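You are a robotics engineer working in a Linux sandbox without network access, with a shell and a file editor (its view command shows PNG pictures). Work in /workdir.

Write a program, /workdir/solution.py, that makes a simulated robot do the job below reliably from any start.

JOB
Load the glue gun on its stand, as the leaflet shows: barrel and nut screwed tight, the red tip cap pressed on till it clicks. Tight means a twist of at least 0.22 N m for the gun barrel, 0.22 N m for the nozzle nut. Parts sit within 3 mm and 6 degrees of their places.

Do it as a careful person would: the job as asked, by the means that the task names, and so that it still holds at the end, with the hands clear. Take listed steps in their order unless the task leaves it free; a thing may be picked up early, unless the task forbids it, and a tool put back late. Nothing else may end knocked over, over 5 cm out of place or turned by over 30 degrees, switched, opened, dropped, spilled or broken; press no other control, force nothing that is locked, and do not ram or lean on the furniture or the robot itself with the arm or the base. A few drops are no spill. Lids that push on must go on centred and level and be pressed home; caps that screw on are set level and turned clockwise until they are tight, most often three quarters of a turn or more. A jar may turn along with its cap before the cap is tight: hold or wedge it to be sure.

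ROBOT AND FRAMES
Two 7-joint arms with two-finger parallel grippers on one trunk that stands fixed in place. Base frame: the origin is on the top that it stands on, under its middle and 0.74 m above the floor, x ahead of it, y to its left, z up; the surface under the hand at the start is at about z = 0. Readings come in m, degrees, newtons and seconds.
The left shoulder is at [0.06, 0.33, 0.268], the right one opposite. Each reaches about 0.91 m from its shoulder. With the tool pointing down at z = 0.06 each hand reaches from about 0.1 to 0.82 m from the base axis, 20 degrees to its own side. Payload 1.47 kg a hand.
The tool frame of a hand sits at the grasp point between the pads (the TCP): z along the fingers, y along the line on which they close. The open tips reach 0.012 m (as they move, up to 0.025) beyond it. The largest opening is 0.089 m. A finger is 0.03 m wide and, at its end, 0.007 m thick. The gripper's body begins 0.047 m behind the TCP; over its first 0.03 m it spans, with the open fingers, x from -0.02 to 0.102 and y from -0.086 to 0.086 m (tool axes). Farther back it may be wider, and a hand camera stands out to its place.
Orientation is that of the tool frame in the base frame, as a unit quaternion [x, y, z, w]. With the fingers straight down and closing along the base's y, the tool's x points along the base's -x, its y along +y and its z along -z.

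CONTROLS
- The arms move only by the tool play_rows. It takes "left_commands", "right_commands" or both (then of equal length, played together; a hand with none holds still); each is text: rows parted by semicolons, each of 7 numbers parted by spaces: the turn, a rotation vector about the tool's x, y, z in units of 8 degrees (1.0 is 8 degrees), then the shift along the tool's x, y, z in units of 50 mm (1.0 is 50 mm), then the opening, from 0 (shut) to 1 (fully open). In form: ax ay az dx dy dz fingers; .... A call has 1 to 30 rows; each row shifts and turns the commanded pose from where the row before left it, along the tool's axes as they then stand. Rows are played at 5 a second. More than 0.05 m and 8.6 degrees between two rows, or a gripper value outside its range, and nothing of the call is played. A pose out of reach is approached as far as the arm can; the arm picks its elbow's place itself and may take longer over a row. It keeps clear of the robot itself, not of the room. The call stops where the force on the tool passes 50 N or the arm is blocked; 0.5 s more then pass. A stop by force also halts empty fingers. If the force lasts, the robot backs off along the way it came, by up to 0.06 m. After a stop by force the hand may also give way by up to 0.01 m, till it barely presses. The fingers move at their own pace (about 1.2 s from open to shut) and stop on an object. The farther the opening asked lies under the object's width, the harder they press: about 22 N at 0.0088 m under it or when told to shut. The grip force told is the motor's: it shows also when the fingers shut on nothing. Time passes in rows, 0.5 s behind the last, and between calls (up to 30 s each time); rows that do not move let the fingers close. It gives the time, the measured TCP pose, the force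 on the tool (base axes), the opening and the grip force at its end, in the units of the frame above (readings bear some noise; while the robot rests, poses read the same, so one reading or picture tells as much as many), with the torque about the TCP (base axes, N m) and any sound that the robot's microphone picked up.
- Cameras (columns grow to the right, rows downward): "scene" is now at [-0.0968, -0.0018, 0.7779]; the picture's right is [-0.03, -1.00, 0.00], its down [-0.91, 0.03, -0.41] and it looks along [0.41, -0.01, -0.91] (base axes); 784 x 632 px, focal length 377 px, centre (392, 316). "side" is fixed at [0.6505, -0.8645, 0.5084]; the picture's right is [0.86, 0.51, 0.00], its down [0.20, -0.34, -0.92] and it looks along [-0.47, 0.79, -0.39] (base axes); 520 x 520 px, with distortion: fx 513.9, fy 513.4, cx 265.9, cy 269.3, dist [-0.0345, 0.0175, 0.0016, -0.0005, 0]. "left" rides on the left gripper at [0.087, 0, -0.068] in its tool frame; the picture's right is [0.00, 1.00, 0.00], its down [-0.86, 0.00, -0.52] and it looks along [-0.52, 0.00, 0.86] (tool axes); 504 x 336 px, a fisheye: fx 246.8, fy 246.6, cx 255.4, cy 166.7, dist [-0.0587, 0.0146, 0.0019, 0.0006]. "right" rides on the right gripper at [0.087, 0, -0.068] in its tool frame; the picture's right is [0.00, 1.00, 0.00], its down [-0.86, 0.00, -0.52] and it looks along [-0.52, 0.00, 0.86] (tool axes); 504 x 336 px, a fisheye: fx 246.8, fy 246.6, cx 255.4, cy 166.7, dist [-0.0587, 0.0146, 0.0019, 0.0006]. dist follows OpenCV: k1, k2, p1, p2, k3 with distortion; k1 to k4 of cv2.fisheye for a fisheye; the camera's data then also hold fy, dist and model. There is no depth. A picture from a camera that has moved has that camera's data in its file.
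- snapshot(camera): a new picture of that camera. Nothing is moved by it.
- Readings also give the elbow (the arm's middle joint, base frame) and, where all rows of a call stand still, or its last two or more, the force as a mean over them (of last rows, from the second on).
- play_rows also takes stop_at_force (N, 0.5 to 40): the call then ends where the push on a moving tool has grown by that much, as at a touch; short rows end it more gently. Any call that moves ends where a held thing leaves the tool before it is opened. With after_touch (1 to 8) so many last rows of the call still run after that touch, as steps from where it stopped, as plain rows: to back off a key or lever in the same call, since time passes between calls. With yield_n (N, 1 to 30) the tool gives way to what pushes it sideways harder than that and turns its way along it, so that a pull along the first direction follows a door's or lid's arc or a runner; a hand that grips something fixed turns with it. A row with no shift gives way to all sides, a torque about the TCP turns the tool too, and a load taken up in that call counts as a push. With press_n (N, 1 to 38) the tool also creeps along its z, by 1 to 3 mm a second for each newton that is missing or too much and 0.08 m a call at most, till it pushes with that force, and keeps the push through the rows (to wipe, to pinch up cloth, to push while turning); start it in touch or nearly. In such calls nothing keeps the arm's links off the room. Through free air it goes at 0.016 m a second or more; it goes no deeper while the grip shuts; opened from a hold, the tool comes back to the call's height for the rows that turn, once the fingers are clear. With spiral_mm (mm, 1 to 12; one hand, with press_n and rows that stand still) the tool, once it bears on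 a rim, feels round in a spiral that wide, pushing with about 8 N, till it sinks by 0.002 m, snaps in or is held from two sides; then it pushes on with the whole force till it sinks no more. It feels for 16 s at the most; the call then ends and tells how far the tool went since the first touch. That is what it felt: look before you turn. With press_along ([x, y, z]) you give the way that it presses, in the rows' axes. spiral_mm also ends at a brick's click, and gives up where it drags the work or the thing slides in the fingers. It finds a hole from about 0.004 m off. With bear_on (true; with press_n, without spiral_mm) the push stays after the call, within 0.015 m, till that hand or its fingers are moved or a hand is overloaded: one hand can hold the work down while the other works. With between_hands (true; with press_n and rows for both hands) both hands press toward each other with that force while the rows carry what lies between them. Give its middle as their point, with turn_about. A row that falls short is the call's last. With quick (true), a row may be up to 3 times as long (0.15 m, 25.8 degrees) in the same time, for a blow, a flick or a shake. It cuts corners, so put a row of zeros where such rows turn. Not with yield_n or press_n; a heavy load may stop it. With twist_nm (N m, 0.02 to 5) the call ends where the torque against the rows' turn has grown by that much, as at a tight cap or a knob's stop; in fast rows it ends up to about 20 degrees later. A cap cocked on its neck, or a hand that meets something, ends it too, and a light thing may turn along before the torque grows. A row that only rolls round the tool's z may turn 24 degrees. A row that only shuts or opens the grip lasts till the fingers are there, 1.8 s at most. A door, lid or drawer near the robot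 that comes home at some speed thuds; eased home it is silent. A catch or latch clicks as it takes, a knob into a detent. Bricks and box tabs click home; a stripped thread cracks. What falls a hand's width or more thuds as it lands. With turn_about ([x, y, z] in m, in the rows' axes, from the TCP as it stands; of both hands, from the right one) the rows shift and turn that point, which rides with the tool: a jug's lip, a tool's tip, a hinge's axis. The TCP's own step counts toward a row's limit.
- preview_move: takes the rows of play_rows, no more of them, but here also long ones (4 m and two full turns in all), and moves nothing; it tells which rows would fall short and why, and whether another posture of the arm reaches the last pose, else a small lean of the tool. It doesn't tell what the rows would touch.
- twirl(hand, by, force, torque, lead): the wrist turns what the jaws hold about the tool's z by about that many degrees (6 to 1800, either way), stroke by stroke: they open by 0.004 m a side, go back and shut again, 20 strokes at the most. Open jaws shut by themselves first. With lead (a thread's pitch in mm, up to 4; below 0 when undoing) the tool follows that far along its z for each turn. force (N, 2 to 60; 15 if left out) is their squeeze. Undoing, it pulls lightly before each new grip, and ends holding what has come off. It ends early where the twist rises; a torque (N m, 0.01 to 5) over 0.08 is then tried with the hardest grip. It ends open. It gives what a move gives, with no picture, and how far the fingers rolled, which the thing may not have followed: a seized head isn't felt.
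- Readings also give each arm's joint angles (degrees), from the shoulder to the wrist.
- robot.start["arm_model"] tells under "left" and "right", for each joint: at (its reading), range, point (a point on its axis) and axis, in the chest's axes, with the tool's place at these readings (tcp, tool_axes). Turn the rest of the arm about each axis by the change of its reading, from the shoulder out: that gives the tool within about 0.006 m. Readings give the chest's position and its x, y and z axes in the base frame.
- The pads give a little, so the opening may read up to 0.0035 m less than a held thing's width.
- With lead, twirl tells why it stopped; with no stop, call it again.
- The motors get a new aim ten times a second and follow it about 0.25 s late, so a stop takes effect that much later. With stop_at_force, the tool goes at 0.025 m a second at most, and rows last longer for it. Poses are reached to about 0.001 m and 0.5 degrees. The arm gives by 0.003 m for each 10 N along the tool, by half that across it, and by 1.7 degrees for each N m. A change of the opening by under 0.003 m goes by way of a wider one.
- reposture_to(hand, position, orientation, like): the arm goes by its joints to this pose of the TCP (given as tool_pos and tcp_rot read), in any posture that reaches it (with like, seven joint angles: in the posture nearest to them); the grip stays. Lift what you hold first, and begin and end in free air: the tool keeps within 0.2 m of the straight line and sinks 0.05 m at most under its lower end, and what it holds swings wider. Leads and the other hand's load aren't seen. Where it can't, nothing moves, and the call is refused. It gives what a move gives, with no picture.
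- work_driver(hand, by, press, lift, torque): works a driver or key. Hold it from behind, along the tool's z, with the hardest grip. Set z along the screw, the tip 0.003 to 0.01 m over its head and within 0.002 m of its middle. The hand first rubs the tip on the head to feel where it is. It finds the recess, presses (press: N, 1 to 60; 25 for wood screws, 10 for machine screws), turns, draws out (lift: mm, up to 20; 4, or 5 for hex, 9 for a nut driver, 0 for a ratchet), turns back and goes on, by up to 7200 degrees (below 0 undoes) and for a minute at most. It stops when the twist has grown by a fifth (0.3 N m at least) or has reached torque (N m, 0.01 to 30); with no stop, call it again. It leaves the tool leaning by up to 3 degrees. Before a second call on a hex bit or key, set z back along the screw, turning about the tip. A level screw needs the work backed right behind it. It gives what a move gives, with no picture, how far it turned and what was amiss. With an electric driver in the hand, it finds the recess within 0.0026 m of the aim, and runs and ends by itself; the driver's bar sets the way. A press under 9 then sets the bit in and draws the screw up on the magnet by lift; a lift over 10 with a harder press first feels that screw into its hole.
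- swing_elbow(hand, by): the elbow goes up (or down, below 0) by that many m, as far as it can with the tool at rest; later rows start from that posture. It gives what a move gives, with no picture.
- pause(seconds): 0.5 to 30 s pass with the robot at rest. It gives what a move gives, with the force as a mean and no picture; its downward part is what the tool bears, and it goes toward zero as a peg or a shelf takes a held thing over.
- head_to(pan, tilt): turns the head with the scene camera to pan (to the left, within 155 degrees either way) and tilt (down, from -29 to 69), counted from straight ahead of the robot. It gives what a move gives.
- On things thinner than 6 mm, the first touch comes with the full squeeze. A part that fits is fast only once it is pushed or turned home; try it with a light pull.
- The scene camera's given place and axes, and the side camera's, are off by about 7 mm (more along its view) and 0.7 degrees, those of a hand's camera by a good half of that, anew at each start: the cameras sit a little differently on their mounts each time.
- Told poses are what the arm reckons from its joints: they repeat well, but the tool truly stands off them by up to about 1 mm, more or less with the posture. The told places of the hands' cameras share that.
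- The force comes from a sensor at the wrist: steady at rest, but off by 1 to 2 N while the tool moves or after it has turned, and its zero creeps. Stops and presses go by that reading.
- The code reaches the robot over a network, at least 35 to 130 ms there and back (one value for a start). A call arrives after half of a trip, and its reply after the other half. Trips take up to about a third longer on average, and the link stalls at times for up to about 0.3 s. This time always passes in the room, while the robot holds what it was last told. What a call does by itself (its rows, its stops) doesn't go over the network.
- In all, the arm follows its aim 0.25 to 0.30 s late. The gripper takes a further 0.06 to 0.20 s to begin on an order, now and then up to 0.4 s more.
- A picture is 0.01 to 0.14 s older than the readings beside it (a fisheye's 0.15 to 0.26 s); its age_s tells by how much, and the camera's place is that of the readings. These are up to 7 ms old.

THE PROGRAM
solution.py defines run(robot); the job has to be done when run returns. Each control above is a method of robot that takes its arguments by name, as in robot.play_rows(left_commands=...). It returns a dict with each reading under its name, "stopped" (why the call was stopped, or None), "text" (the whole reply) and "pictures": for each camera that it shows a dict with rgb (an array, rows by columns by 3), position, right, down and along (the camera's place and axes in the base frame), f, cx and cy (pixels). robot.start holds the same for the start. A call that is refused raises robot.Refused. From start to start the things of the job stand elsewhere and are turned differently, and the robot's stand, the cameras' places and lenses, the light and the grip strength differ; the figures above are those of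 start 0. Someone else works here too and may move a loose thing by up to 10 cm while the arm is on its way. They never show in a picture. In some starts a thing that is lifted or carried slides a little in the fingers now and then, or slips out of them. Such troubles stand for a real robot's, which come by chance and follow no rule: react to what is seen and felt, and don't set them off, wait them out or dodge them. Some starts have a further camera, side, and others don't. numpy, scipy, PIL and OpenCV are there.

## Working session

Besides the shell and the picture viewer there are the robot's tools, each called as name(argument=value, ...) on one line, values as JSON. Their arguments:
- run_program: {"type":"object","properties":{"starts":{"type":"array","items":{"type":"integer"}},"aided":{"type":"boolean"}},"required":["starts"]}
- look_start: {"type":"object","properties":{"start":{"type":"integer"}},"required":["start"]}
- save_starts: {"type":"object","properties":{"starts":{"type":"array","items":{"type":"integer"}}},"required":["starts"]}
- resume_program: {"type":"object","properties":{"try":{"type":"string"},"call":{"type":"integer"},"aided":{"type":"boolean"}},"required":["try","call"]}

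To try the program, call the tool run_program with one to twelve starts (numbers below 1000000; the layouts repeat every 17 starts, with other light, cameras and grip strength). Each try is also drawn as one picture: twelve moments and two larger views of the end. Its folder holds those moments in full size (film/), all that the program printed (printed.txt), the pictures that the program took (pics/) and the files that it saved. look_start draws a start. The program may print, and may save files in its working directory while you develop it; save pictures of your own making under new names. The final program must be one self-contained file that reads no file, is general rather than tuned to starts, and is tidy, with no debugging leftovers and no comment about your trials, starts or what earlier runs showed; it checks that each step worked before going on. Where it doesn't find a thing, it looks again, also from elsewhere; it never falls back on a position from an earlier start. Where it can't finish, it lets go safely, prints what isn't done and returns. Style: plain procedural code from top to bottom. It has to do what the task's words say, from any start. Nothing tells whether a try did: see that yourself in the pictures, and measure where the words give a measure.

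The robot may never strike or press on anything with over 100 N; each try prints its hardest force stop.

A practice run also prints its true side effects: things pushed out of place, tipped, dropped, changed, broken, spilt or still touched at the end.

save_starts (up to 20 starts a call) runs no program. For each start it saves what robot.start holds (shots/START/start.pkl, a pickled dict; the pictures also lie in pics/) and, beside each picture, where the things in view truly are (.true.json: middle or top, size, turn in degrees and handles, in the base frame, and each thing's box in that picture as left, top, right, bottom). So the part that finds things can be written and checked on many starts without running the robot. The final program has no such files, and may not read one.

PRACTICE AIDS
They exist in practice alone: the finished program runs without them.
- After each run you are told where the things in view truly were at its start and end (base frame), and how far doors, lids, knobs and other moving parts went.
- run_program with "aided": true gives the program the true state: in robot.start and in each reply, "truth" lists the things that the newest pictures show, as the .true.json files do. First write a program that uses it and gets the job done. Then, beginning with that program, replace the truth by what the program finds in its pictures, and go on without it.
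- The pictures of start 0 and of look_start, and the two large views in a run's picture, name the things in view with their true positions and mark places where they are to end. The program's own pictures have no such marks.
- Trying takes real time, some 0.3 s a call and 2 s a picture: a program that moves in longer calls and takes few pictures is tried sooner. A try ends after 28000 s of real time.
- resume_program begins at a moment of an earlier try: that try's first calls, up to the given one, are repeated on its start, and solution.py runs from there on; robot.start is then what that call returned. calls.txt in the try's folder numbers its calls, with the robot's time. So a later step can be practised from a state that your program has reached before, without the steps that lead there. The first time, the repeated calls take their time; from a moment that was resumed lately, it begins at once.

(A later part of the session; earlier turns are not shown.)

```bash
cd /workdir && cat src/b2_find.py src/c_motion.py
```

```text
# ---------------------------------------------------------------- calibrating on the stand

def screw_map(view, place, reach, step):
    """How much each spot round a place looks like a screw head: a dark socket in a bright ring."""
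    span = np.arange(-round(reach / step), round(reach / step) + 1) * step
    spots = (place + grid(span, span, [0])).reshape(len(span), len(span), 3)
    pixels = project(view, spots)
    light = sample(view['light'], pixels)
    socket = cv2.GaussianBlur(light, (0, 0), 1.9 * MM / step) - cv2.GaussianBlur(light, (0, 0), 1.1 * MM / step)
    return spots, socket * cv2.erode(sample(view['free'], pixels), np.ones((9, 9)))


def sight_screws(views, stand):
    """Finds the stand's turn and, for each view and screw, the screw's pixel."""
    maps = [cv2.dilate(screw_map(view, at_height(stand, SCREWS[0, 2]), 0.11, MM / 2)[1], np.ones((11, 11)))
            for view in views]
    shifts = grid(np.arange(-35, 36), np.arange(-35, 36), [0]) * MM

    def scores_at(yaw):
        cells = ((0.11 + SCREWS @ turn(Z, yaw).T + shifts[:, None]) * 2 / MM).round().astype(int)
        return np.array([np.sort(socket[cells[..., 0], cells[..., 1]])[:, :2].sum(axis=1) for socket in maps])

    yaw = max(range(180), key=lambda yaw: scores_at(yaw).max(axis=1).sum())
    sightings = []
    for view, shift in zip(views, shifts[scores_at(yaw).argmax(axis=1)]):
        for screw in SCREWS:
            spots, socket = screw_map(view, stand + shift + turn(Z, yaw) @ screw, 0.0115, MM / 10)
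            spots, socket = spots[65:-65, 65:-65].reshape(-1, 3), socket[65:-65, 65:-65].ravel()
            if socket.max() > 0.01:
                sightings.append((view, screw, project(view, spots[socket.argmax()])))
    return yaw, sightings


def solve_mount(views, stand):
    """Gives the camera's mounting error and the stand's pose, or None if the screws don't agree."""
    yaw, sightings = sight_screws(views, stand)

    def misses(x):
        place, rotation = at_height(x[6:8], 0), turn(Z, x[8])
        seen = [project(mounted(view, x[:6]), place + rotation @ screw) - pixel for view, screw, pixel in sightings]
        return np.concatenate([x[:3] / 0.05, x[3:6] / 0.05, *seen])

    x = np.r_[np.zeros(6), stand[:2], yaw]
    for loss in ('soft_l1', 'cauchy'):
        x = least_squares(misses, x, loss=loss, f_scale=0.4, x_scale='jac').x
    agreeing = (np.linalg.norm(misses(x)[6:].reshape(-1, 2), axis=1) < 1).sum()
    return (x[:6], dict(foot=at_height(x[6:8], 0), yaw=x[8])) if agreeing >= 15 else None


# ---------------------------------------------------------------- keeping clear

def finger_points(width):
    """Points on the fingers in the tool frame."""
    half, tip, across = width / 2, tip_reach(width), np.linspace(-PAD_HALF, PAD_HALF, 5)
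    return np.vstack([grid(across, [half, half + 0.008, -half, -half - 0.008], [tip, tip - 0.01]),
                      grid(across, [half, half + 0.016, -half, -half - 0.016], [tip - 0.02, tip - 0.04])])


def housing_points(width):
    """Points on the knuckles, the wrist and the camera in the tool frame."""
    out = width / 2 + np.array([0.025, 0.043])
    ring = unit(grid([-1, 0, 1], [-1, 0, 1], [0]))
    wrist = [(0.03, 0.047), (0.045, 0.1), (0.055, 0.16), (0.06, 0.22), (0.06, 0.29)]
    return np.vstack([grid([-0.018, 0, 0.018], [*out, *-out], [tip_reach(width) - 0.05, -0.06, -0.09]),
                      *[ring * radius - back * Z for radius, back in wrist],
                      grid([0.075, 0.09, 0.108], [-0.022, 0, 0.022], [-0.058, -0.1]),
                      grid([0.055], [0], [-0.09]), grid([-0.057], [-0.028, 0, 0.028], [-0.075, -0.12])])


def gun_axis(job):
    """The foot of the gun's axis as the working arm reckons it."""
    return job['stand by'].get(job['hand'], job['stand'])['foot']


def seated(job, name):
    return dict(name=name, foot=at_height(gun_axis(job), STEPS[name]['seat'] * MM), axis=Z)


def block(place, top, radius=0, yaw=0, half=(0, 0)):
    """An obstacle that stands on the table: a box, grown sideways by a radius."""
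    return [place[0], place[1], np.cos(np.radians(yaw)), np.sin(np.radians(yaw)), *half, radius, top]


def block_of(body):
    half = np.linalg.norm(body['axis'][:2]) * length_of(body['name']) / 2
    return block(middle_of(body), body_points(body)[:, 2].max(), radius_of(body['name']), heading(body['axis']), (half, 0))


def robot_blocks():
    columns = [block(shoulder, top, radius) for shoulder in SHOULDER.values() for top, radius in ((0.02, 0.065), (0.36, 0.055))]
    return [block([0, 0], 0.11, 0.056), block([-0.025, 0], 1, 0.035), *columns]


def obstacles(job, skip=None):
    """Everything on the table but the leaflet and the part to skip."""
    stand, yaw = job['stand']['foot'], job['stand']['yaw']
    blocks = [block(stand, 0.009, 0, yaw, (0.065, 0.05)), block(stand, 0.032, 0, yaw, (0.007, 0.056)), block(stand, 0.052, 0.028),
              block(stand, 0.064, 0.005), block(job['rack']['foot'], RACK[2], 0, job['rack']['yaw'], RACK[:2])]
    blocks += [block(job['rack']['foot'] + turn(Z, job['rack']['yaw']) @ X * along, 0.029, 0.0095) for along in (RACK_PEG, -RACK_PEG)]
    blocks += [block(stand, STEPS[name]['seat'] * MM + height, radius) for name in job['fitted'] for radius, height in outline_of(name)[1:]]
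    blocks += [block_of(body) for name, body in job['loose'].items() if name != skip]
    return np.array(robot_blocks() + blocks)


def gaps(points, blocks):
    """The distance of each point from each block; below zero inside it."""
    x, y, cosine, sine, half_length, half_width, radius, top = np.transpose(blocks)
    dx, dy = points[:, :1] - x, points[:, 1:2] - y
    along, across = np.abs(dx * cosine + dy * sine) - half_length, np.abs(dy * cosine - dx * sine) - half_width
    beside = np.hypot(np.maximum(along, 0), np.maximum(across, 0)) + np.minimum(np.maximum(along, across), 0) - radius
    return np.maximum(beside, points[:, 2:] - top)


def clearance(job, points, blocks):
    """The least distance of the points from the blocks, the leaflet and the wall behind it."""
    across, depth, up = ((points - job['leaflet']['foot']) @ turn(Z, job['leaflet']['yaw'])).T
    lean = np.radians(BOARD_LEAN)
    from_board = np.max([up * np.sin(lean) - depth * np.cos(lean), np.abs(across) - BOARD_HALF,
                         up - BOARD_LENGTH * np.cos(lean)], axis=0)
    return min(gaps(points, blocks).min(), from_board.min(), WALL_BEHIND - depth.max())


# ---------------------------------------------------------------- moving

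def command(job, control, **arguments):
    reply = job['now'] = getattr(job['robot'], control)(**arguments)
    job['heard'] += str(reply.get('heard', ''))
    return reply


def tool_axes(yaw, pitch=0):
    """Fingers down, the hand's camera looking along yaw; pitch leans the fingers that way."""
    return turn(Z, yaw) @ turn(Y, 180 - pitch)


def yaw_and_pitch(axes):
    yaw = heading(axes[:, 1]) - 90
    ahead = turn(Z, yaw)[:, 0]
    return yaw, np.degrees(np.arctan2(axes[:, 2] @ ahead, -axes[2, 2]))


def easy_yaw(hand, place):
    """The yaw that leaves the wrist in the middle of its range; roll is counted from it."""
    return heading(SHOULDER[hand] - place)


def from_shoulder(hand, place):
    return np.linalg.norm((place - SHOULDER[hand])[:2])


def within_reach(hand, place, nearest, farthest):
    """The spot of the table nearest to a place that lies so far from the hand's shoulder."""
    shoulder = at_height(SHOULDER[hand], 0)
    return shoulder + unit(at_height(place, 0) - shoulder) * np.clip(from_shoulder(hand, place), nearest, farthest)


def measured_pose(job):
    now, hand = job['now'], job['hand']
    return np.array(now[hand + '_tool_pos']), Rotation.from_quat(now[hand + '_tcp_rot']).as_matrix()


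def measured_width(job):
    return job['now'][job['hand'] + '_gripper_width']


def rows_through(job, poses, longest=0.045, widest=8.4):
    (place, axes), rows = job['aim'], []
    for next_place, next_axes in poses:
        rotation = Rotation.from_matrix(axes.T @ next_axes).as_rotvec(degrees=True)
        count = int(max(np.linalg.norm(next_place - place) / longest, np.linalg.norm(rotation) / widest)) + 1
        for i in range(count):
            current = axes @ Rotation.from_rotvec(rotation * i / count, degrees=True).as_matrix()
            shift = current.T @ (next_place - place) / count
            rows.append(' '.join('%.6f' % v for v in [*rotation / count / 8, *shift / 0.05, min(job['opening'] / FULL_OPEN, 1)]))
        place, axes = next_place, next_axes
    return rows


def move(job, poses, **options):
    """Takes the working hand through the poses. Gives whether it ran them to their end."""
    rows = rows_through(job, poses)
    for first in range(0, len(rows), 30):
        commands = {job['hand'] + '_commands': '; '.join(rows[first:first + 30])}
        if command(job, 'play_rows', **commands, **options)['stopped']:
            break
    place, axes = measured_pose(job)
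    off = Rotation.from_matrix(axes.T @ poses[-1][1]).magnitude()
    arrived = not job['now']['stopped'] and np.linalg.norm(place - poses[-1][0]) < 0.005 and off < 0.03
    job['aim'] = poses[-1] if arrived and 'press_n' not in options else (place, axes)
    return arrived


def set_opening(job, width):
    job['opening'] = width
    move(job, [job['aim']])


def move_to_height(job, height, step=0.04, **options):
    """Straight up or down, ending at rest."""
    place, axes = job['aim']
    heights = np.linspace(place[2], height, int(abs(height - place[2]) / step) + 2)[1:]
    return move(job, [(at_height(place, z), axes) for z in [*heights, height]], **options)


def clear_height(job, poses, lowest, margin):
    """The TCP's least height at which the hand and its load clear everything over these table poses."""
    width = max(job['opening'], measured_width(job))
    points = np.vstack([finger_points(width), housing_points(width)] + [body_points(body) for body in [job['held']] if body])
    swept = np.vstack([points @ axes.T + at_height(place, 0) for place, axes in poses])
    height, blocks = max(lowest, margin - swept[:, 2].min()), obstacles(job)
    while height < 0.38 and clearance(job, swept + height * Z, blocks) < 0.02:
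        height += 0.01
    return height


def route(job, place, axes):
    """Poses that lead up, across and down to a pose, high enough for any part that was moved into the way."""
    hand, (start, start_axes) = job['hand'], job['aim']
    (yaw0, pitch0), (yaw1, pitch1) = yaw_and_pitch(start_axes), yaw_and_pitch(axes)
    wrist = job['now'][hand + '_joint angles'][6] * (1 if hand == 'left' else -1)
    roll0 = wrist + wrap(yaw0 - easy_yaw(hand, start) - wrist)
    roll1 = wrap(yaw1 - easy_yaw(hand, place))
    nearest = min(0.25, from_shoulder(hand, start), from_shoulder(hand, place))
    level = []
    for spot, (roll, pitch) in zip(np.linspace(start, place, 9), np.linspace((roll0, pitch0), (roll1, pitch1), 9)):
        spot = within_reach(hand, spot, nearest, 1)
        level.append((spot, tool_axes(easy_yaw(hand, spot) + roll, pitch)))
    elsewhere = job['fitted'] + [body['name'] for body in [job['held']] if body]
    tallest = max([length_of(name) for name in STEPS if name not in elsewhere], default=0)
    height = clear_height(job, level, max(start[2], place[2]), tallest + 0.02)
    return [(spot + height * Z, frame) for spot, frame in level] + [(place, axes)]


def reachable(job, poses):
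    rows = '; '.join(rows_through(job, poses, longest=1, widest=170))
    return 'would fall short' not in job['robot'].preview_move(**{job['hand'] + '_commands': rows})['text']


def travel(job, place, axes):
    """Goes to a pose and comes to rest there."""
    return move(job, route(job, place, axes) + [(place, axes)])


def reposture(job, place, roll):
    """Takes the arm by its joints to a pose with the fingers down and the elbow up."""
    hand = job['hand']
    sign = 1 if hand == 'right' else -1
    axes = tool_axes(easy_yaw(hand, place) + roll)
    like = [sign * heading(place - SHOULDER[hand]), -20, 0, 120, 0, 80, -sign * roll]
    command(job, 'reposture_to', hand=hand, position=[float(v) for v in place], like=[float(v) for v in like],
            orientation=[float(v) for v in Rotation.from_matrix(axes).as_quat()])
    job['aim'] = measured_pose(job)


def park(job):
    """Folds the working arm above its own shoulder, out of the way and out of the head's view."""
    if job['hand']:
        if job['aim'][0][2] < 0.34:
            move_to_height(job, 0.35)
        reposture(job, at_height(SHOULDER[job['hand']], 0.55) + 0.18 * X, -90 if job['hand'] == 'left' else 90)
        job['hand'] = None


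def select_hand(job, hand):
    job['hand'] = hand
    job['aim'], job['opening'] = measured_pose(job), FULL_OPEN


def work_with(job, hand):
    """Brings this hand over the stand; only one arm is out at a time."""
    if job['hand'] != hand:
        park(job)
        select_hand(job, hand)
        reposture(job, at_height(within_reach(hand, job['stand']['foot'], 0.28, 0.45), 0.36), 0)


def option(job, hand, place, axes, widths, blocks, cost=0):
    """A pose for a hand, with a cost for being cramped, twisted or at the end of its reach."""
    fingers = np.vstack([finger_points(width) for width in widths]) @ axes.T + place
    housing = housing_points(max(widths)) @ axes.T + place
    room = min(clearance(job, fingers, blocks), clearance(job, housing, blocks) - 0.005, housing[:, 2].min() - 0.003)
    reach = from_shoulder(hand, place - 0.25 * axes[:, 2])
    yaw, pitch = yaw_and_pitch(axes)
    cost += 0.03 / max(room, 0.001) + 3000 * max(0.001 - room, 0) + 100 * max(0.19 - reach, 0, reach - 0.63)
    cost += (wrap(yaw - easy_yaw(hand, place)) / 110) ** 4 + (pitch / 60) ** 2
    return dict(hand=hand, place=np.round(place, 3), axes=axes, cost=cost, room=room)


def choose(job, options):
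    """Gives the cheapest option that the arm can follow, and brings out the hand for it."""
    options = [candidate for candidate in options if candidate['room'] > -0.003]
    for _ in range(40 if options else 0):
        best = min(options, key=lambda candidate: candidate['cost'] + 6 * (candidate['hand'] != job['hand']))
        opening = job['opening']
        work_with(job, best['hand'])
        job['opening'] = opening
        if reachable(job, route(job, best['place'], best['axes'])):
            return best
        for other in options:
            if other['hand'] == best['hand']:
                apart = np.linalg.norm(other['axes'] - best['axes']) + 10 * np.linalg.norm(other['place'] - best['place'])
                other['cost'] += 20 * np.exp(-3 * apart) + 1.5 * (other['axes'][:, 2] @ best['axes'][:, 2] > 0.99)
    raise RuntimeError('neither hand gets there')


def look(job):
    hand = job['hand']
    picture = job['robot'].snapshot(camera=hand)['pictures'][hand]
    return hand_view(picture, job['now'], hand, job['mount'].get(hand, np.zeros(6)), job['leaflet'])


def look_from_above(job, place, roll, height=0.2):
    hand = job['hand']
    spot = within_reach(hand, place, 0.21, 0.6)
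    axes = tool_axes(easy_yaw(hand, spot) + roll)
    job['opening'] = FULL_OPEN
    travel(job, at_height(spot, clear_height(job, [(spot, axes)], height, 0)), axes)
    return look(job)


def look_from_head(job):
    picture = job['robot'].snapshot(camera='scene')['pictures']['scene']
    view = scene_view(picture, job['now'], job['robot'].start['arm_model'])
    return dict(view, eye=view['eye'] + job['head error'])
```

```bash
cd /workdir && cat src/d_main.py; cat dev/logger.py dev/lg.py dev/off.py
```

```text
# ---------------------------------------------------------------- finding the parts

def find_fixtures(job):
    """Finds the leaflet, the stand and the rack from the head, which turns if it has to."""
    for pan in (None, 0, -35, 35):
        if pan is not None:
            command(job, 'head_to', pan=pan, tilt=60)
        view = look_from_head(job)
        leaflet = find_leaflet(view)
        stand, rack = best_of(search([view], 'stand', leaflet)), find_rack(view, leaflet)
        if leaflet['score'] > 0.4 and min(stand['score'], rack['score']) > SURE:
            job.update(leaflet=leaflet, stand=dict(foot=stand['foot'], yaw=leaflet['yaw']), rack=rack)
            return view
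    raise RuntimeError('the stand, the rack and the leaflet are not all in sight')


def calibrate(job, hand):
    """Looks at the stand from all round to learn how this hand's camera sits. Gives these views."""
    work_with(job, hand)
    views = []
    for extra in (0, -25, 25):
        for roll, height in ((-60, 0.25), (-90, 0.14), (0, 0.14), (90, 0.14), (120, 0.25)):
            views.append(look_from_above(job, job['stand']['foot'], roll + extra, height))
        solved = solve_mount(views, job['stand']['foot'])
        if solved:
            job['mount'][hand], job['stand by'][hand] = solved
            return [mounted(view, job['mount'][hand]) for view in views]
    raise RuntimeError("the stand's screws can't be made out")


def survey(job):
    """Parks the arms, calibrates both hand cameras and finds where everything stands."""
    for hand in SHOULDER:
        select_hand(job, hand)
        park(job)
    overview = find_fixtures(job)
    views = []
    for hand in sorted(SHOULDER, key=lambda hand: -from_shoulder(hand, job['stand']['foot'])):
        views += calibrate(job, hand)
    job['head error'] = gun_axis(job) - job['stand']['foot']
    job['stand'] = job['stand by'][job['hand']]
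    overview['eye'] = overview['eye'] + job['head error']
    for thing, pattern_of in (('leaflet', leaflet_pattern), ('rack', rack_pattern)):
        guess = dict(job[thing], foot=job[thing]['foot'] + job['head error'])
        job[thing] = fit_fixture(views, pattern_of, guess, 0.02, np.arange(-2, 2.1, 0.5))
    for name in ('disc', 'cap', 'nut', 'seal', 'cartridge', 'barrel', 'nozzle'):
        guesses = plausible(job, search([overview], name, job['leaflet']))[:5]
        best = best_of(refit(views, guess, job['leaflet'], 0.015) for guess in guesses)
        if best['score'] > SURE:
            job['loose'][name] = best
    for name in STEPS:
        if name not in job['loose']:
            locate(job, name, overview)


def plausible(job, bodies):
    """Leaves out those that would sit inside something else."""
    return [body for body in bodies if body['name'] == 'seal' or clearance(
        job, (body_points(body) + middle_of(body)) / 2 * [1, 1, 0.6], obstacles(job, body['name'])) > -0.004]


def settle(job, views, body):
    """Fits a part closely: flat on the table if the views allow it, else raised or leaning."""
    flat = fit_turned(views, body, [X, Y], [Z] if abs(body['axis'][2]) < 0.5 else [], (6, 3, 1.5))
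    raised = fit_body(views, flat, [X, Y, Z], 0.01)
    leaning = fit_turned(views, raised, [X, Y, Z], [X, Y], (12, 12, 6, 3))
    raised['score'] -= 0 if body['name'] == 'seal' else 0.12
    leaning['score'] -= 0.06 if body['name'] == 'seal' else 0.2
    return best_of([flat, raised, leaning])


def inspect(job, name, place):
    """Looks at a place from two sides. Notes the part and gives True if it is anywhere near."""
    if not job['hand'] or from_shoulder(job['hand'], place) > 0.68:
        work_with(job, min(SHOULDER, key=lambda hand: from_shoulder(hand, place)))
    views = [look_from_above(job, place, roll, 0.16) for roll in (-70, 70)]
    found = best_of(plausible(job, search(views, name, job['leaflet'], near=place)))
    if name != 'seal':
        near, tiles = (middle_of(found), 0) if found['score'] > 0.75 else (place, 2)
        found = best_of([found] + plausible(job, search(views, name, job['leaflet'], True, near, tiles)))
    if found['score'] > 0.25:
        found = settle(job, views, found)
    if found['score'] > SURE:
        job['loose'][name] = found
        keep_track(job, views, name)
    return found['score'] > SURE


def locate(job, name, overview=None):
    """Finds a part wherever it is: first from the head, then by sweeping the table with the hands."""
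    job['loose'].pop(name, None)
    if overview is None:
        park(job)
        overview = look_from_head(job)
    guesses = ranked(plausible(job, [body for fallen in (False, True) for body in search([overview], name, job['leaflet'], fallen)]))
    sweep = job['leaflet']['foot'] + grid(np.linspace(-0.4, 0.4, 5), [-0.1, -0.3, -0.48], [0]) @ turn(Z, job['leaflet']['yaw']).T
    sweep = sorted(sweep[sweep[:, 0] > 0.12], key=lambda place: np.linalg.norm(place - job['stand']['foot']))
    behind_columns = [at_height(shoulder, 0) * [1, 1.2, 1] + 0.22 * X for shoulder in SHOULDER.values()]
    behind_column = min(behind_columns, key=lambda place: np.linalg.norm(place - job['stand']['foot']))
    visited = []
    for place in [middle_of(guess) for guess in guesses[:4] if middle_of(guess)[0] > 0.05] + [behind_column] + sweep:
        if all(np.linalg.norm((place - other)[:2]) > 0.08 for other in visited):
            visited.append(place)
            if inspect(job, name, place):
                return
    raise RuntimeError('the %s is nowhere to be seen' % name)


def keep_track(job, views, skip):
    """Notes the new place of any other part that has been moved."""
    for name, body in job['loose'].items():
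        if name != skip and np.linalg.norm((body['foot'] - views[0]['tcp'])[:2]) < 0.3:
            if refit(views, body, job['leaflet'])['score'] < SURE:
                found = best_of(plausible(job, search(views, name, job['leaflet'], near=body['foot'])))
                if found['score'] > SURE + 0.05:
                    job['loose'][name] = found


# ---------------------------------------------------------------- taking a part

def in_tool_frame(job, body):
    place, axes = measured_pose(job)
    return dict(body, foot=(body['foot'] - place) @ axes, axis=body['axis'] @ axes)


def held_body(job):
    place, axes = measured_pose(job)
    return dict(job['held'], foot=place + axes @ job['held']['foot'], axis=axes @ job['held']['axis'])


def skew_of(axis):
    """The pitch of the tool at which an axis, given in the tool frame, stands upright."""
    return np.degrees(np.arctan2(-axis[0], -axis[2]))


def grip_on(body, axes, aside):
    """The TCP at which the pads hold enough of the part, above what it rests on and short of its foot."""
    step = STEPS[body['name']]
    tip, axis, up = tip_reach(step['width'] * MM), body['axis'] @ axes, Z @ axes
    shifts = grid(np.arange(-24, 25), [0], np.arange(-24, 25)) * MM
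    tips = step['tips'] * MM * axis + aside * X + shifts
    line = np.outer(np.arange(*step['hold']) + 0.5, axis * MM) - tips[:, None]
    contact = ((np.abs(line[..., 0]) < PAD_HALF - MM) & (line[..., 2] < 0) & (line[..., 2] > -0.035)).sum(axis=1)
    lowest = body['foot'][2] + tips @ up - PAD_HALF * abs(up[0]) - body_points(body)[:, 2].min()
    beyond = np.maximum((step['hold'][0] + 1) * MM - tips @ axis + PAD_HALF * abs(axis[0]), 0) / MM * (body['axis'][2] > -0.5)
    lacking = np.maximum(1 - contact / min(12, 0.6 * step['hold'][1]), 0)
    cost = 20 * lacking ** 2 + 0.2 * beyond ** 2 + 20 * np.linalg.norm(shifts, axis=1) + 1000 * (lowest < 0.0009)
    return body['foot'] + axes @ (tips[cost.argmin()] - tip * Z), cost.min()


def grasp_options(job, body):
    """Ways to close the fingers across the part's axis; one that needs a second grip costs more."""
    name, middle = body['name'], middle_of(body)
    widths = STEPS[name]['width'] * MM + np.array([0, 2 * PLAY])
    blocks = obstacles(job, name)
    blocks = blocks[gaps(at_height(middle, 0)[None], blocks)[0] > -0.003]
    options = []
    for hand in SHOULDER:
        if abs(body['axis'][2]) > 0.97:
            yaws = easy_yaw(hand, middle) + np.arange(-150, 151, 10)
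        else:
            yaws = heading(body['axis']) + np.array([0, 180])
        pitches = (0, -12, 12, -25, 25) if body['axis'][2] > 0.5 else range(-65, 40, 5)
        for pitch, aside, yaw in itertools.product(pitches, (0, -0.007, 0.007), yaws):
            axes = tool_axes(yaw, pitch)
            skew = skew_of(body['axis'] @ axes)
            later = next_pitch(name, body['axis'] @ axes)
            if -66 < later < 41 and (body['axis'][2] > -0.5 or abs(later - pitch) > 60):
                place, cost = grip_on(body, axes, aside)
                cost += 8 * (abs(skew) > 3 or (aside != 0 and name in SCREWED)) + 1.5 * (aside != 0) + max(later - 30, 0) / 5
                options.append(option(job, hand, place, axes, widths, blocks, cost + (later / 60) ** 2))
    return options


def next_pitch(name, axis):
    """The pitch at which a held part is put down: upright, or on its side if it is upside down."""
    skew = skew_of(axis)
    if name == 'seal':
        return 0 if abs(skew) < 50 else np.sign(skew) * 30
    return skew if abs(skew) < 80 else skew - 90 * np.sign(skew)


def holding(job, name):
    return abs(measured_width(job) - STEPS[name]['width'] * MM) < 0.004


def take(job, name):
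    """Takes a loose part. Gives False if it wasn't where it was last seen or the grip missed it."""
    body, job['opening'] = job['loose'][name], FULL_OPEN
    grasp = choose(job, grasp_options(job, body))
    roll = wrap(yaw_and_pitch(grasp['axes'])[0] - easy_yaw(job['hand'], grasp['place']))
    views = [look_from_above(job, middle_of(body), roll)]
    keep_track(job, views, name)
    body = refit(views, body, job['leaflet'])
    if body['score'] < SURE - 0.1:
        return False
    if name == 'seal':
        body = settle(job, [look_from_above(job, middle_of(body), side, 0.07) for side in (-80, 80)], body)
    job['loose'][name] = body
    grasp = choose(job, grasp_options(job, body))
    job['opening'] = STEPS[name]['width'] * MM + 2 * PLAY
    tips = (finger_points(job['opening']) @ grasp['axes'].T)[:, 2].min()
    if not travel(job, at_height(grasp['place'], body_points(body)[:, 2].max() + 0.012 - tips), grasp['axes']):
        return False
    close = refit([look(job)], body, job['leaflet'])
    if close['score'] < SURE - 0.1:
        return False
    place = np.round(grasp['place'] + close['foot'] - body['foot'], 3)
    move(job, [(at_height(place, job['aim'][0][2]), grasp['axes'])])
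    move_to_height(job, place[2], stop_at_force=5)
    if job['aim'][0][2] < place[2] + 0.002:
        set_opening(job, 0)
        if holding(job, name):
            held = in_tool_frame(job, close)
            job['held'] = body_at(name, middle_of(held) * [1, 0, 1], unit(held['axis'] * [1, 0, 1]))
            del job['loose'][name]
            return True
    let_go(job, name)
    return False


def check_hold(job):
    """Looks how the part sits in the fingers now. Gives False if it is gone."""
    if not holding(job, job['held']['name']):
        return False
    views, expected = [look(job)], held_body(job)
    across, closing, along = measured_pose(job)[1].T
    steady = fit_body(views, expected, [across, closing], 0.001)
    slid = fit_turned(views, fit_body(views, steady, [across, along], 0.015), [across, along], [closing], (12, 8, 4, 2))
    seen = slid if slid['score'] > steady['score'] + 0.12 else dict(steady, foot=(steady['foot'] + expected['foot']) / 2)
    held = in_tool_frame(job, seen)
    job['held'] = dict(held, foot=held['foot'] * [1, 0, 1])
    return True


def square(held):
    """Whether a part sits in the fingers well enough to go onto the gun."""
    return abs(skew_of(held['axis'])) < 3 and abs(held['foot'][0]) < (0.002 if held['name'] in SCREWED else 0.012)


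def let_go(job, name):
    """Opens the fingers and lifts them off the part."""
    set_opening(job, max(measured_width(job), STEPS[name]['width'] * MM) + 2 * PLAY)
    job['held'] = None
    move_to_height(job, job['aim'][0][2] + length_of(name) - STEPS[name]['tips'] * MM + 0.015, 0.02)


def put_down(job):
    """Sets the held part on a free spot of the table, as nearly upright as the wrist allows. Gives the spot."""
    held, hand = job['held'], job['hand']
    name, pitch = held['name'], next_pitch(held['name'], held['axis'])
    widths, blocks = [STEPS[name]['width'] * MM + 2 * PLAY], obstacles(job)
    options = []
    for spot in gun_axis(job) + grid(np.linspace(-0.2, 0.2, 11), np.linspace(-0.2, 0.2, 11), [0]):
        room = clearance(job, spot[None], blocks * [1, 1, 1, 1, 1, 1, 1, 100]) - radius_of(name)
        if room > 0.015 and 0.22 < from_shoulder(hand, spot) < 0.58:
            for roll in range(-150, 151, 30):
                axes = tool_axes(easy_yaw(hand, spot) + roll, pitch)
                lowest = (np.vstack([body_points(held), finger_points(measured_width(job))]) @ axes.T)[:, 2].min()
                options.append(option(job, hand, at_height(spot - axes @ middle_of(held), -lowest), axes, widths, blocks, 0.15 / room))
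    down = choose(job, options)
    if travel(job, down['place'] + 0.025 * Z, down['axes']):
        move_to_height(job, down['place'][2] - 0.006, 0.0015, stop_at_force=3)
    spot = middle_of(held_body(job))
    let_go(job, name)
    return spot


# ---------------------------------------------------------------- putting a part on the gun

def over_gun(job, foot_height, axes):
    """The TCP that puts the held part's foot on the gun's axis."""
    return np.round(at_height(gun_axis(job), foot_height) - axes @ job['held']['foot'], 3)


def bring_to_gun(job):
    """Carries the held part to just over the gun. Gives False if it was lost on the way."""
    hand, step = job['hand'], STEPS[job['held']['name']]
    blocks = obstacles(job)
    blocks = blocks[gaps(gun_axis(job)[None], blocks)[0] > 0]
    options = []
    for roll in range(-120, 121, 15):
        axes = tool_axes(easy_yaw(hand, gun_axis(job)) + roll)
        options.append(option(job, hand, over_gun(job, step['seat'] * MM, axes), axes,
                              [step['width'] * MM + 2 * PLAY], blocks, abs(roll) / 100))
    axes = choose(job, options)['axes']
    return travel(job, over_gun(job, step['over'] * MM + 0.02, axes), axes) and check_hold(job)


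def press(job, force, rows, **options):
    move(job, [job['aim']] * rows, press_n=force, **options)


def lower_home(job):
    """Lowers the held part till it bears, feeling for the way in if it catches. Gives whether it is down."""
    name, axes = job['held']['name'], job['aim'][1]
    over, rest = STEPS[name]['over'] * MM, STEPS[name]['rest'] * MM
    entry, home = over_gun(job, over + 0.004, axes), over_gun(job, rest, axes)
    move(job, [(at_height(entry, job['aim'][0][2]), axes), (entry, axes)], stop_at_force=4)
    if not job['now']['stopped']:
        move_to_height(job, home[2] - 0.003, 0.002 if over - rest < 0.03 else 0.004, stop_at_force=8)
    for options in (dict(), dict(spiral_mm=4)):
        if held_body(job)['foot'][2] > rest + 0.002 and holding(job, name):
            press(job, 15, 10, **options)
    return held_body(job)['foot'][2] < rest + 0.002


def screw_tight(job, name):
    """Turns the part clockwise till the twist is reached. Gives whether it was."""
    for _ in range(4):
        reply = command(job, 'twirl', hand=job['hand'], by=900, force=20, torque=TIGHT, lead=THREAD_LEAD)
        job['aim'] = measured_pose(job)
        if reply['stopped']:
            return 'torque asked' in reply['stopped']
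    return False


def height_on_gun(job, name):
    """Looks at the gun. Gives how far the part sits over its seat, or None if it isn't on the gun."""
    guess = dict(seated(job, name), foot=seated(job, name)['foot'] + 0.008 * Z)
    found = fit_body([look(job)], guess, [Z, measured_pose(job)[1][:, 1]], 0.012)
    off = found['foot'] - seated(job, name)['foot']
    return off[2] if found['score'] > 0.3 and np.linalg.norm(off[:2]) < 0.003 else None


def mount_part(job):
    """Seats the held part, screws or clicks it home, lets go and checks it. Gives whether all is well."""
    name, job['heard'] = job['held']['name'], ''
    fast = lower_home(job)
    if not fast and holding(job, name):
        move_to_height(job, over_gun(job, STEPS[name]['over'] * MM + 0.02, job['aim'][1])[2], 0.01)
        return False
    if name in SCREWED:
        fast = fast and screw_tight(job, name)
    if name == 'cap':
        if 'snap' not in job['heard']:
            press(job, 25, 10)
        fast = 'snap' in job['heard']
    let_go(job, name)
    height = height_on_gun(job, name)
    return fast and height is not None and abs(height) < 0.003


def do_step(job, name):
    for _ in range(8):
        place = middle_of(job['loose'][name])
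        if take(job, name):
            if square(job['held']) and bring_to_gun(job) and square(job['held']) and mount_part(job):
                job['fitted'].append(name)
                return
            if job['held'] and holding(job, name):
                place = put_down(job)
            else:
                place, job['held'] = measured_pose(job)[0], None
        job['loose'].pop(name, None)
        if not inspect(job, name, place):
            locate(job, name)
    raise RuntimeError("the %s won't go on" % name)


def run(robot):
    job = {'robot': robot, 'now': robot.start, 'heard': '', 'hand': None, 'held': None, 'head error': np.zeros(3),
           'mount': {}, 'stand by': {}, 'loose': {}, 'fitted': []}
    try:
        survey(job)
        for name in STEPS:
            do_step(job, name)
        print('The glue gun is loaded.')
    except (RuntimeError, robot.Refused) as trouble:
        print('Stopped: %s. Not done: %s.' % (trouble, ', '.join(name for name in STEPS if name not in job['fitted'])))
    if job['held']:
        put_down(job)
    park(job)


import pickle as _pickle, time as _time
_run = run
_NM={'disc':'pusher disc','cartridge':'short glue cartridge','barrel':'gun barrel','seal':'neck seal','nozzle':'bead nozzle','nut':'nozzle nut','cap':'tip cap'}
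_T=open('trace.txt','w')
def _p(*a): print(*a,file=_T,flush=True)
def _s(x):
    if isinstance(x,dict):
        if 'robot' in x: return ''
        if 'rgb' in x: return 'view'
        if 'cost' in x: return '<%s %s roll %.0f pitch %.0f cost %.1f room %.0f>'%(x['hand'],_s(x['place']),wrap(yaw_and_pitch(x['axes'])[0]-easy_yaw(x['hand'],x['place'])),yaw_and_pitch(x['axes'])[1],x['cost'],x['room']*1000)
        return '{'+' '.join(('' if k in('name','foot') else k+':')+_s(v) for k,v in x.items() if not(k=='axis' and v[2]>.99999))+'}'
    if isinstance(x,np.ndarray): return '['+' '.join('%.1f'%(v*1000) for v in x.ravel())+']'
    if isinstance(x,(list,tuple)): return '('+','.join(_s(v) for v in x[:2])+('..%d'%len(x) if len(x)>2 else '')+')'
    if isinstance(x,(float,np.floating)): return '%.4g'%x
    return str(x)
class _Log:
    def __init__(s, robot):
        s._r = robot; s.start = robot.start; s.Refused = robot.Refused; s._f = open('log.pkl', 'wb'); s.n = 0; s.t=0
        s._put('start', {}, robot.start)
    def _put(s, n, k, r):
        r = dict(r); r['pictures'] = {c: dict(p, rgb=cv2.imencode('.png', p['rgb'])[1]) for c, p in r.get('pictures', {}).items()}
        if _G.get('job'): r['job']={a:b for a,b in _G['job'].items() if a not in('robot','now')}
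        _pickle.dump((n, k, r), s._f); s._f.flush()
    def __getattr__(s, n):
        def call(**k):
            r = getattr(s._r, n)(**k); s._put(n, k, r); s.n += 1; s.t=r.get('time',s.t)
            h=_G['job']['hand']
            if n=='preview_move' and 'short' in r['text']: _p('    #%d'%s.n,r['text'][:170])
            if n=='snapshot': _p('    #%d picture'%s.n,k['camera'])
            if h and (r.get('stopped') or r.get('heard') or n=='twirl' or 'press_n' in k or 'stop_at_force' in k): _p('    #%d t=%.0f'%(s.n,s.t),n,{a:b for a,b in k.items() if 'comm' not in a},_s(np.array(r[h+'_tool_pos'])),'F',r[h+'_wrist_force'],'w',r[h+'_gripper_width'],r[h+'_grasp_force'],str(r['stopped'])[:90],'HEARD '+str(r['heard']) if 'heard' in r else '',r.get('fingers rolled',''))
            return r
        return call
_G={}
def _wrap(n):
    f=globals()[n]
    def g(*a,**k):
        if isinstance(a[0],dict) and 'robot' in a[0]: _G['job']=a[0]
        t0=_time.process_time(); r=f(*a,**k); L=_G['log']; job=_G['job']
        if n!='select_hand':
            _p('#%d t=%.0f'%(L.n,L.t),n,' '.join(_s(x) for x in a if not isinstance(x,list)),'->',_s(r),'| held '+_s(job['held']) if n in('take','check_hold') else _s(job['loose'].get(a[1])) if n=='inspect' else '\n'.join(['']+[_s(job[q]) for q in('leaflet','rack','stand by','mount')]+[_s(b) for b in job['loose'].values()]) if n=='survey' else '','cpu %.0f'%(_time.process_time()-t0))
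        return r
    globals()[n]=g
for _n in 'select_hand survey settle inspect locate choose take check_hold put_down lower_home screw_tight height_on_gun do_step'.split(): _wrap(_n)
def run(robot):
    _G['log']=_Log(robot)
    _run(_G['log'])
import pickle,cv2,numpy as np,glob
def read(run):
    if isinstance(run,int): run=glob.glob(f'/workdir/runs/{run:03d}_*')[0]
    L=[];f=open(run+'/log.pkl','rb')
    while True:
        try: n,k,r=pickle.load(f)
        except Exception: break
        for p in r['pictures'].values(): p['rgb']=cv2.imdecode(p['rgb'],1)
        L.append((n,k,r))
    return L
import sys,pickle,json,glob,os,time
sys.path.insert(0,'/workdir/dev')
from lg import read
for f in ('a_head','b_vision','b2_find'):
    if os.path.exists(f'/workdir/src/{f}.py'): exec(compile(open(f'/workdir/src/{f}.py').read(),f'/workdir/src/{f}.py','exec'))
np.set_printoptions(precision=2,suppress=True,linewidth=200)
cv2.setNumThreads(1)
NM={'disc':'pusher disc','cartridge':'short glue cartridge','barrel':'gun barrel','seal':'neck seal','nozzle':'bead nozzle','nut':'nozzle nut','cap':'tip cap'}
def shots(run):
    L=read(run if isinstance(run,int) else '/workdir/runs/'+run.split('/')[-1]); now=L[0][2]; out=[]; T={t['name']:t for t in now.get('truth',[])}
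    for i,(n,k,r) in enumerate(L[1:],1):
        if 'left_tool_pos' in r: now=r
        T=dict(T,**{t['name']:t for t in r.get('truth',[])})
        if n=='snapshot': out.append(dict(i=i,cam=k['camera'],pic=r['pictures'][k['camera']],now=now,T=T))
    return L[0][2],out
def true_leaflet(T):
    t=T['leaflet']; return dict(yaw=t['yaw'],foot=at_height(t['centre'],0)-0.085*turn(Z,t['yaw'])[:,1])
def draw(view,pats,sc=2,box=None):
    im=cv2.resize(view['rgb'].astype(np.uint8)[...,::-1],None,fx=sc,fy=sc,interpolation=cv2.INTER_CUBIC)
    for p in pats:
        P=p['points'] if isinstance(p,dict) else p
        for u in (project(view,P)+.5)*sc-.5: cv2.circle(im,tuple(int(round(a)) for a in u),1 if sc>2 else 0,(0,255,0),-1)
    if box is not None:
        c,h=box; u=((project(view,c[None])[0]+.5)*sc); im=cv2.getRectSubPix(im,(2*h*sc,2*h*sc),(round(float(u[0]))+.5,round(float(u[1]))+.5))
    return im
def mont(ims,cols,out='/tmp/m.png'):
    H=max(i.shape[0] for i in ims);W=max(i.shape[1] for i in ims)
    M=np.zeros((H*(-(-len(ims)//cols)),W*cols,3),np.uint8)
    for k,i in enumerate(ims): M[k//cols*H:k//cols*H+i.shape[0],k%cols*W:k%cols*W+i.shape[1]]=i
    cv2.imwrite(out,M)
RUNS=sorted(os.path.basename(r) for r in glob.glob('/workdir/runs/00[89]_start*'))
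def closeups(n,runs=RUNS):
  for run in runs:
    st,S=shots(run); L=true_leaflet(S[-1]['T']); M,G=pickle.load(open(f'/workdir/runs/{run}/cal.pkl','rb'))
    for s in S[11:]:
        h=s['cam']; t=s['T'].get(NM[n])
        if t and np.linalg.norm((np.array(t['centre'])-s['now'][h+'_tool_pos'])[:2])<0.01:
            yield run,hand_view(s['pic'],s['now'],h,M[h],L),t,dict(name=n,foot=at_height(t['centre'],t['foot_top_z'][0]),axis=Z)
```

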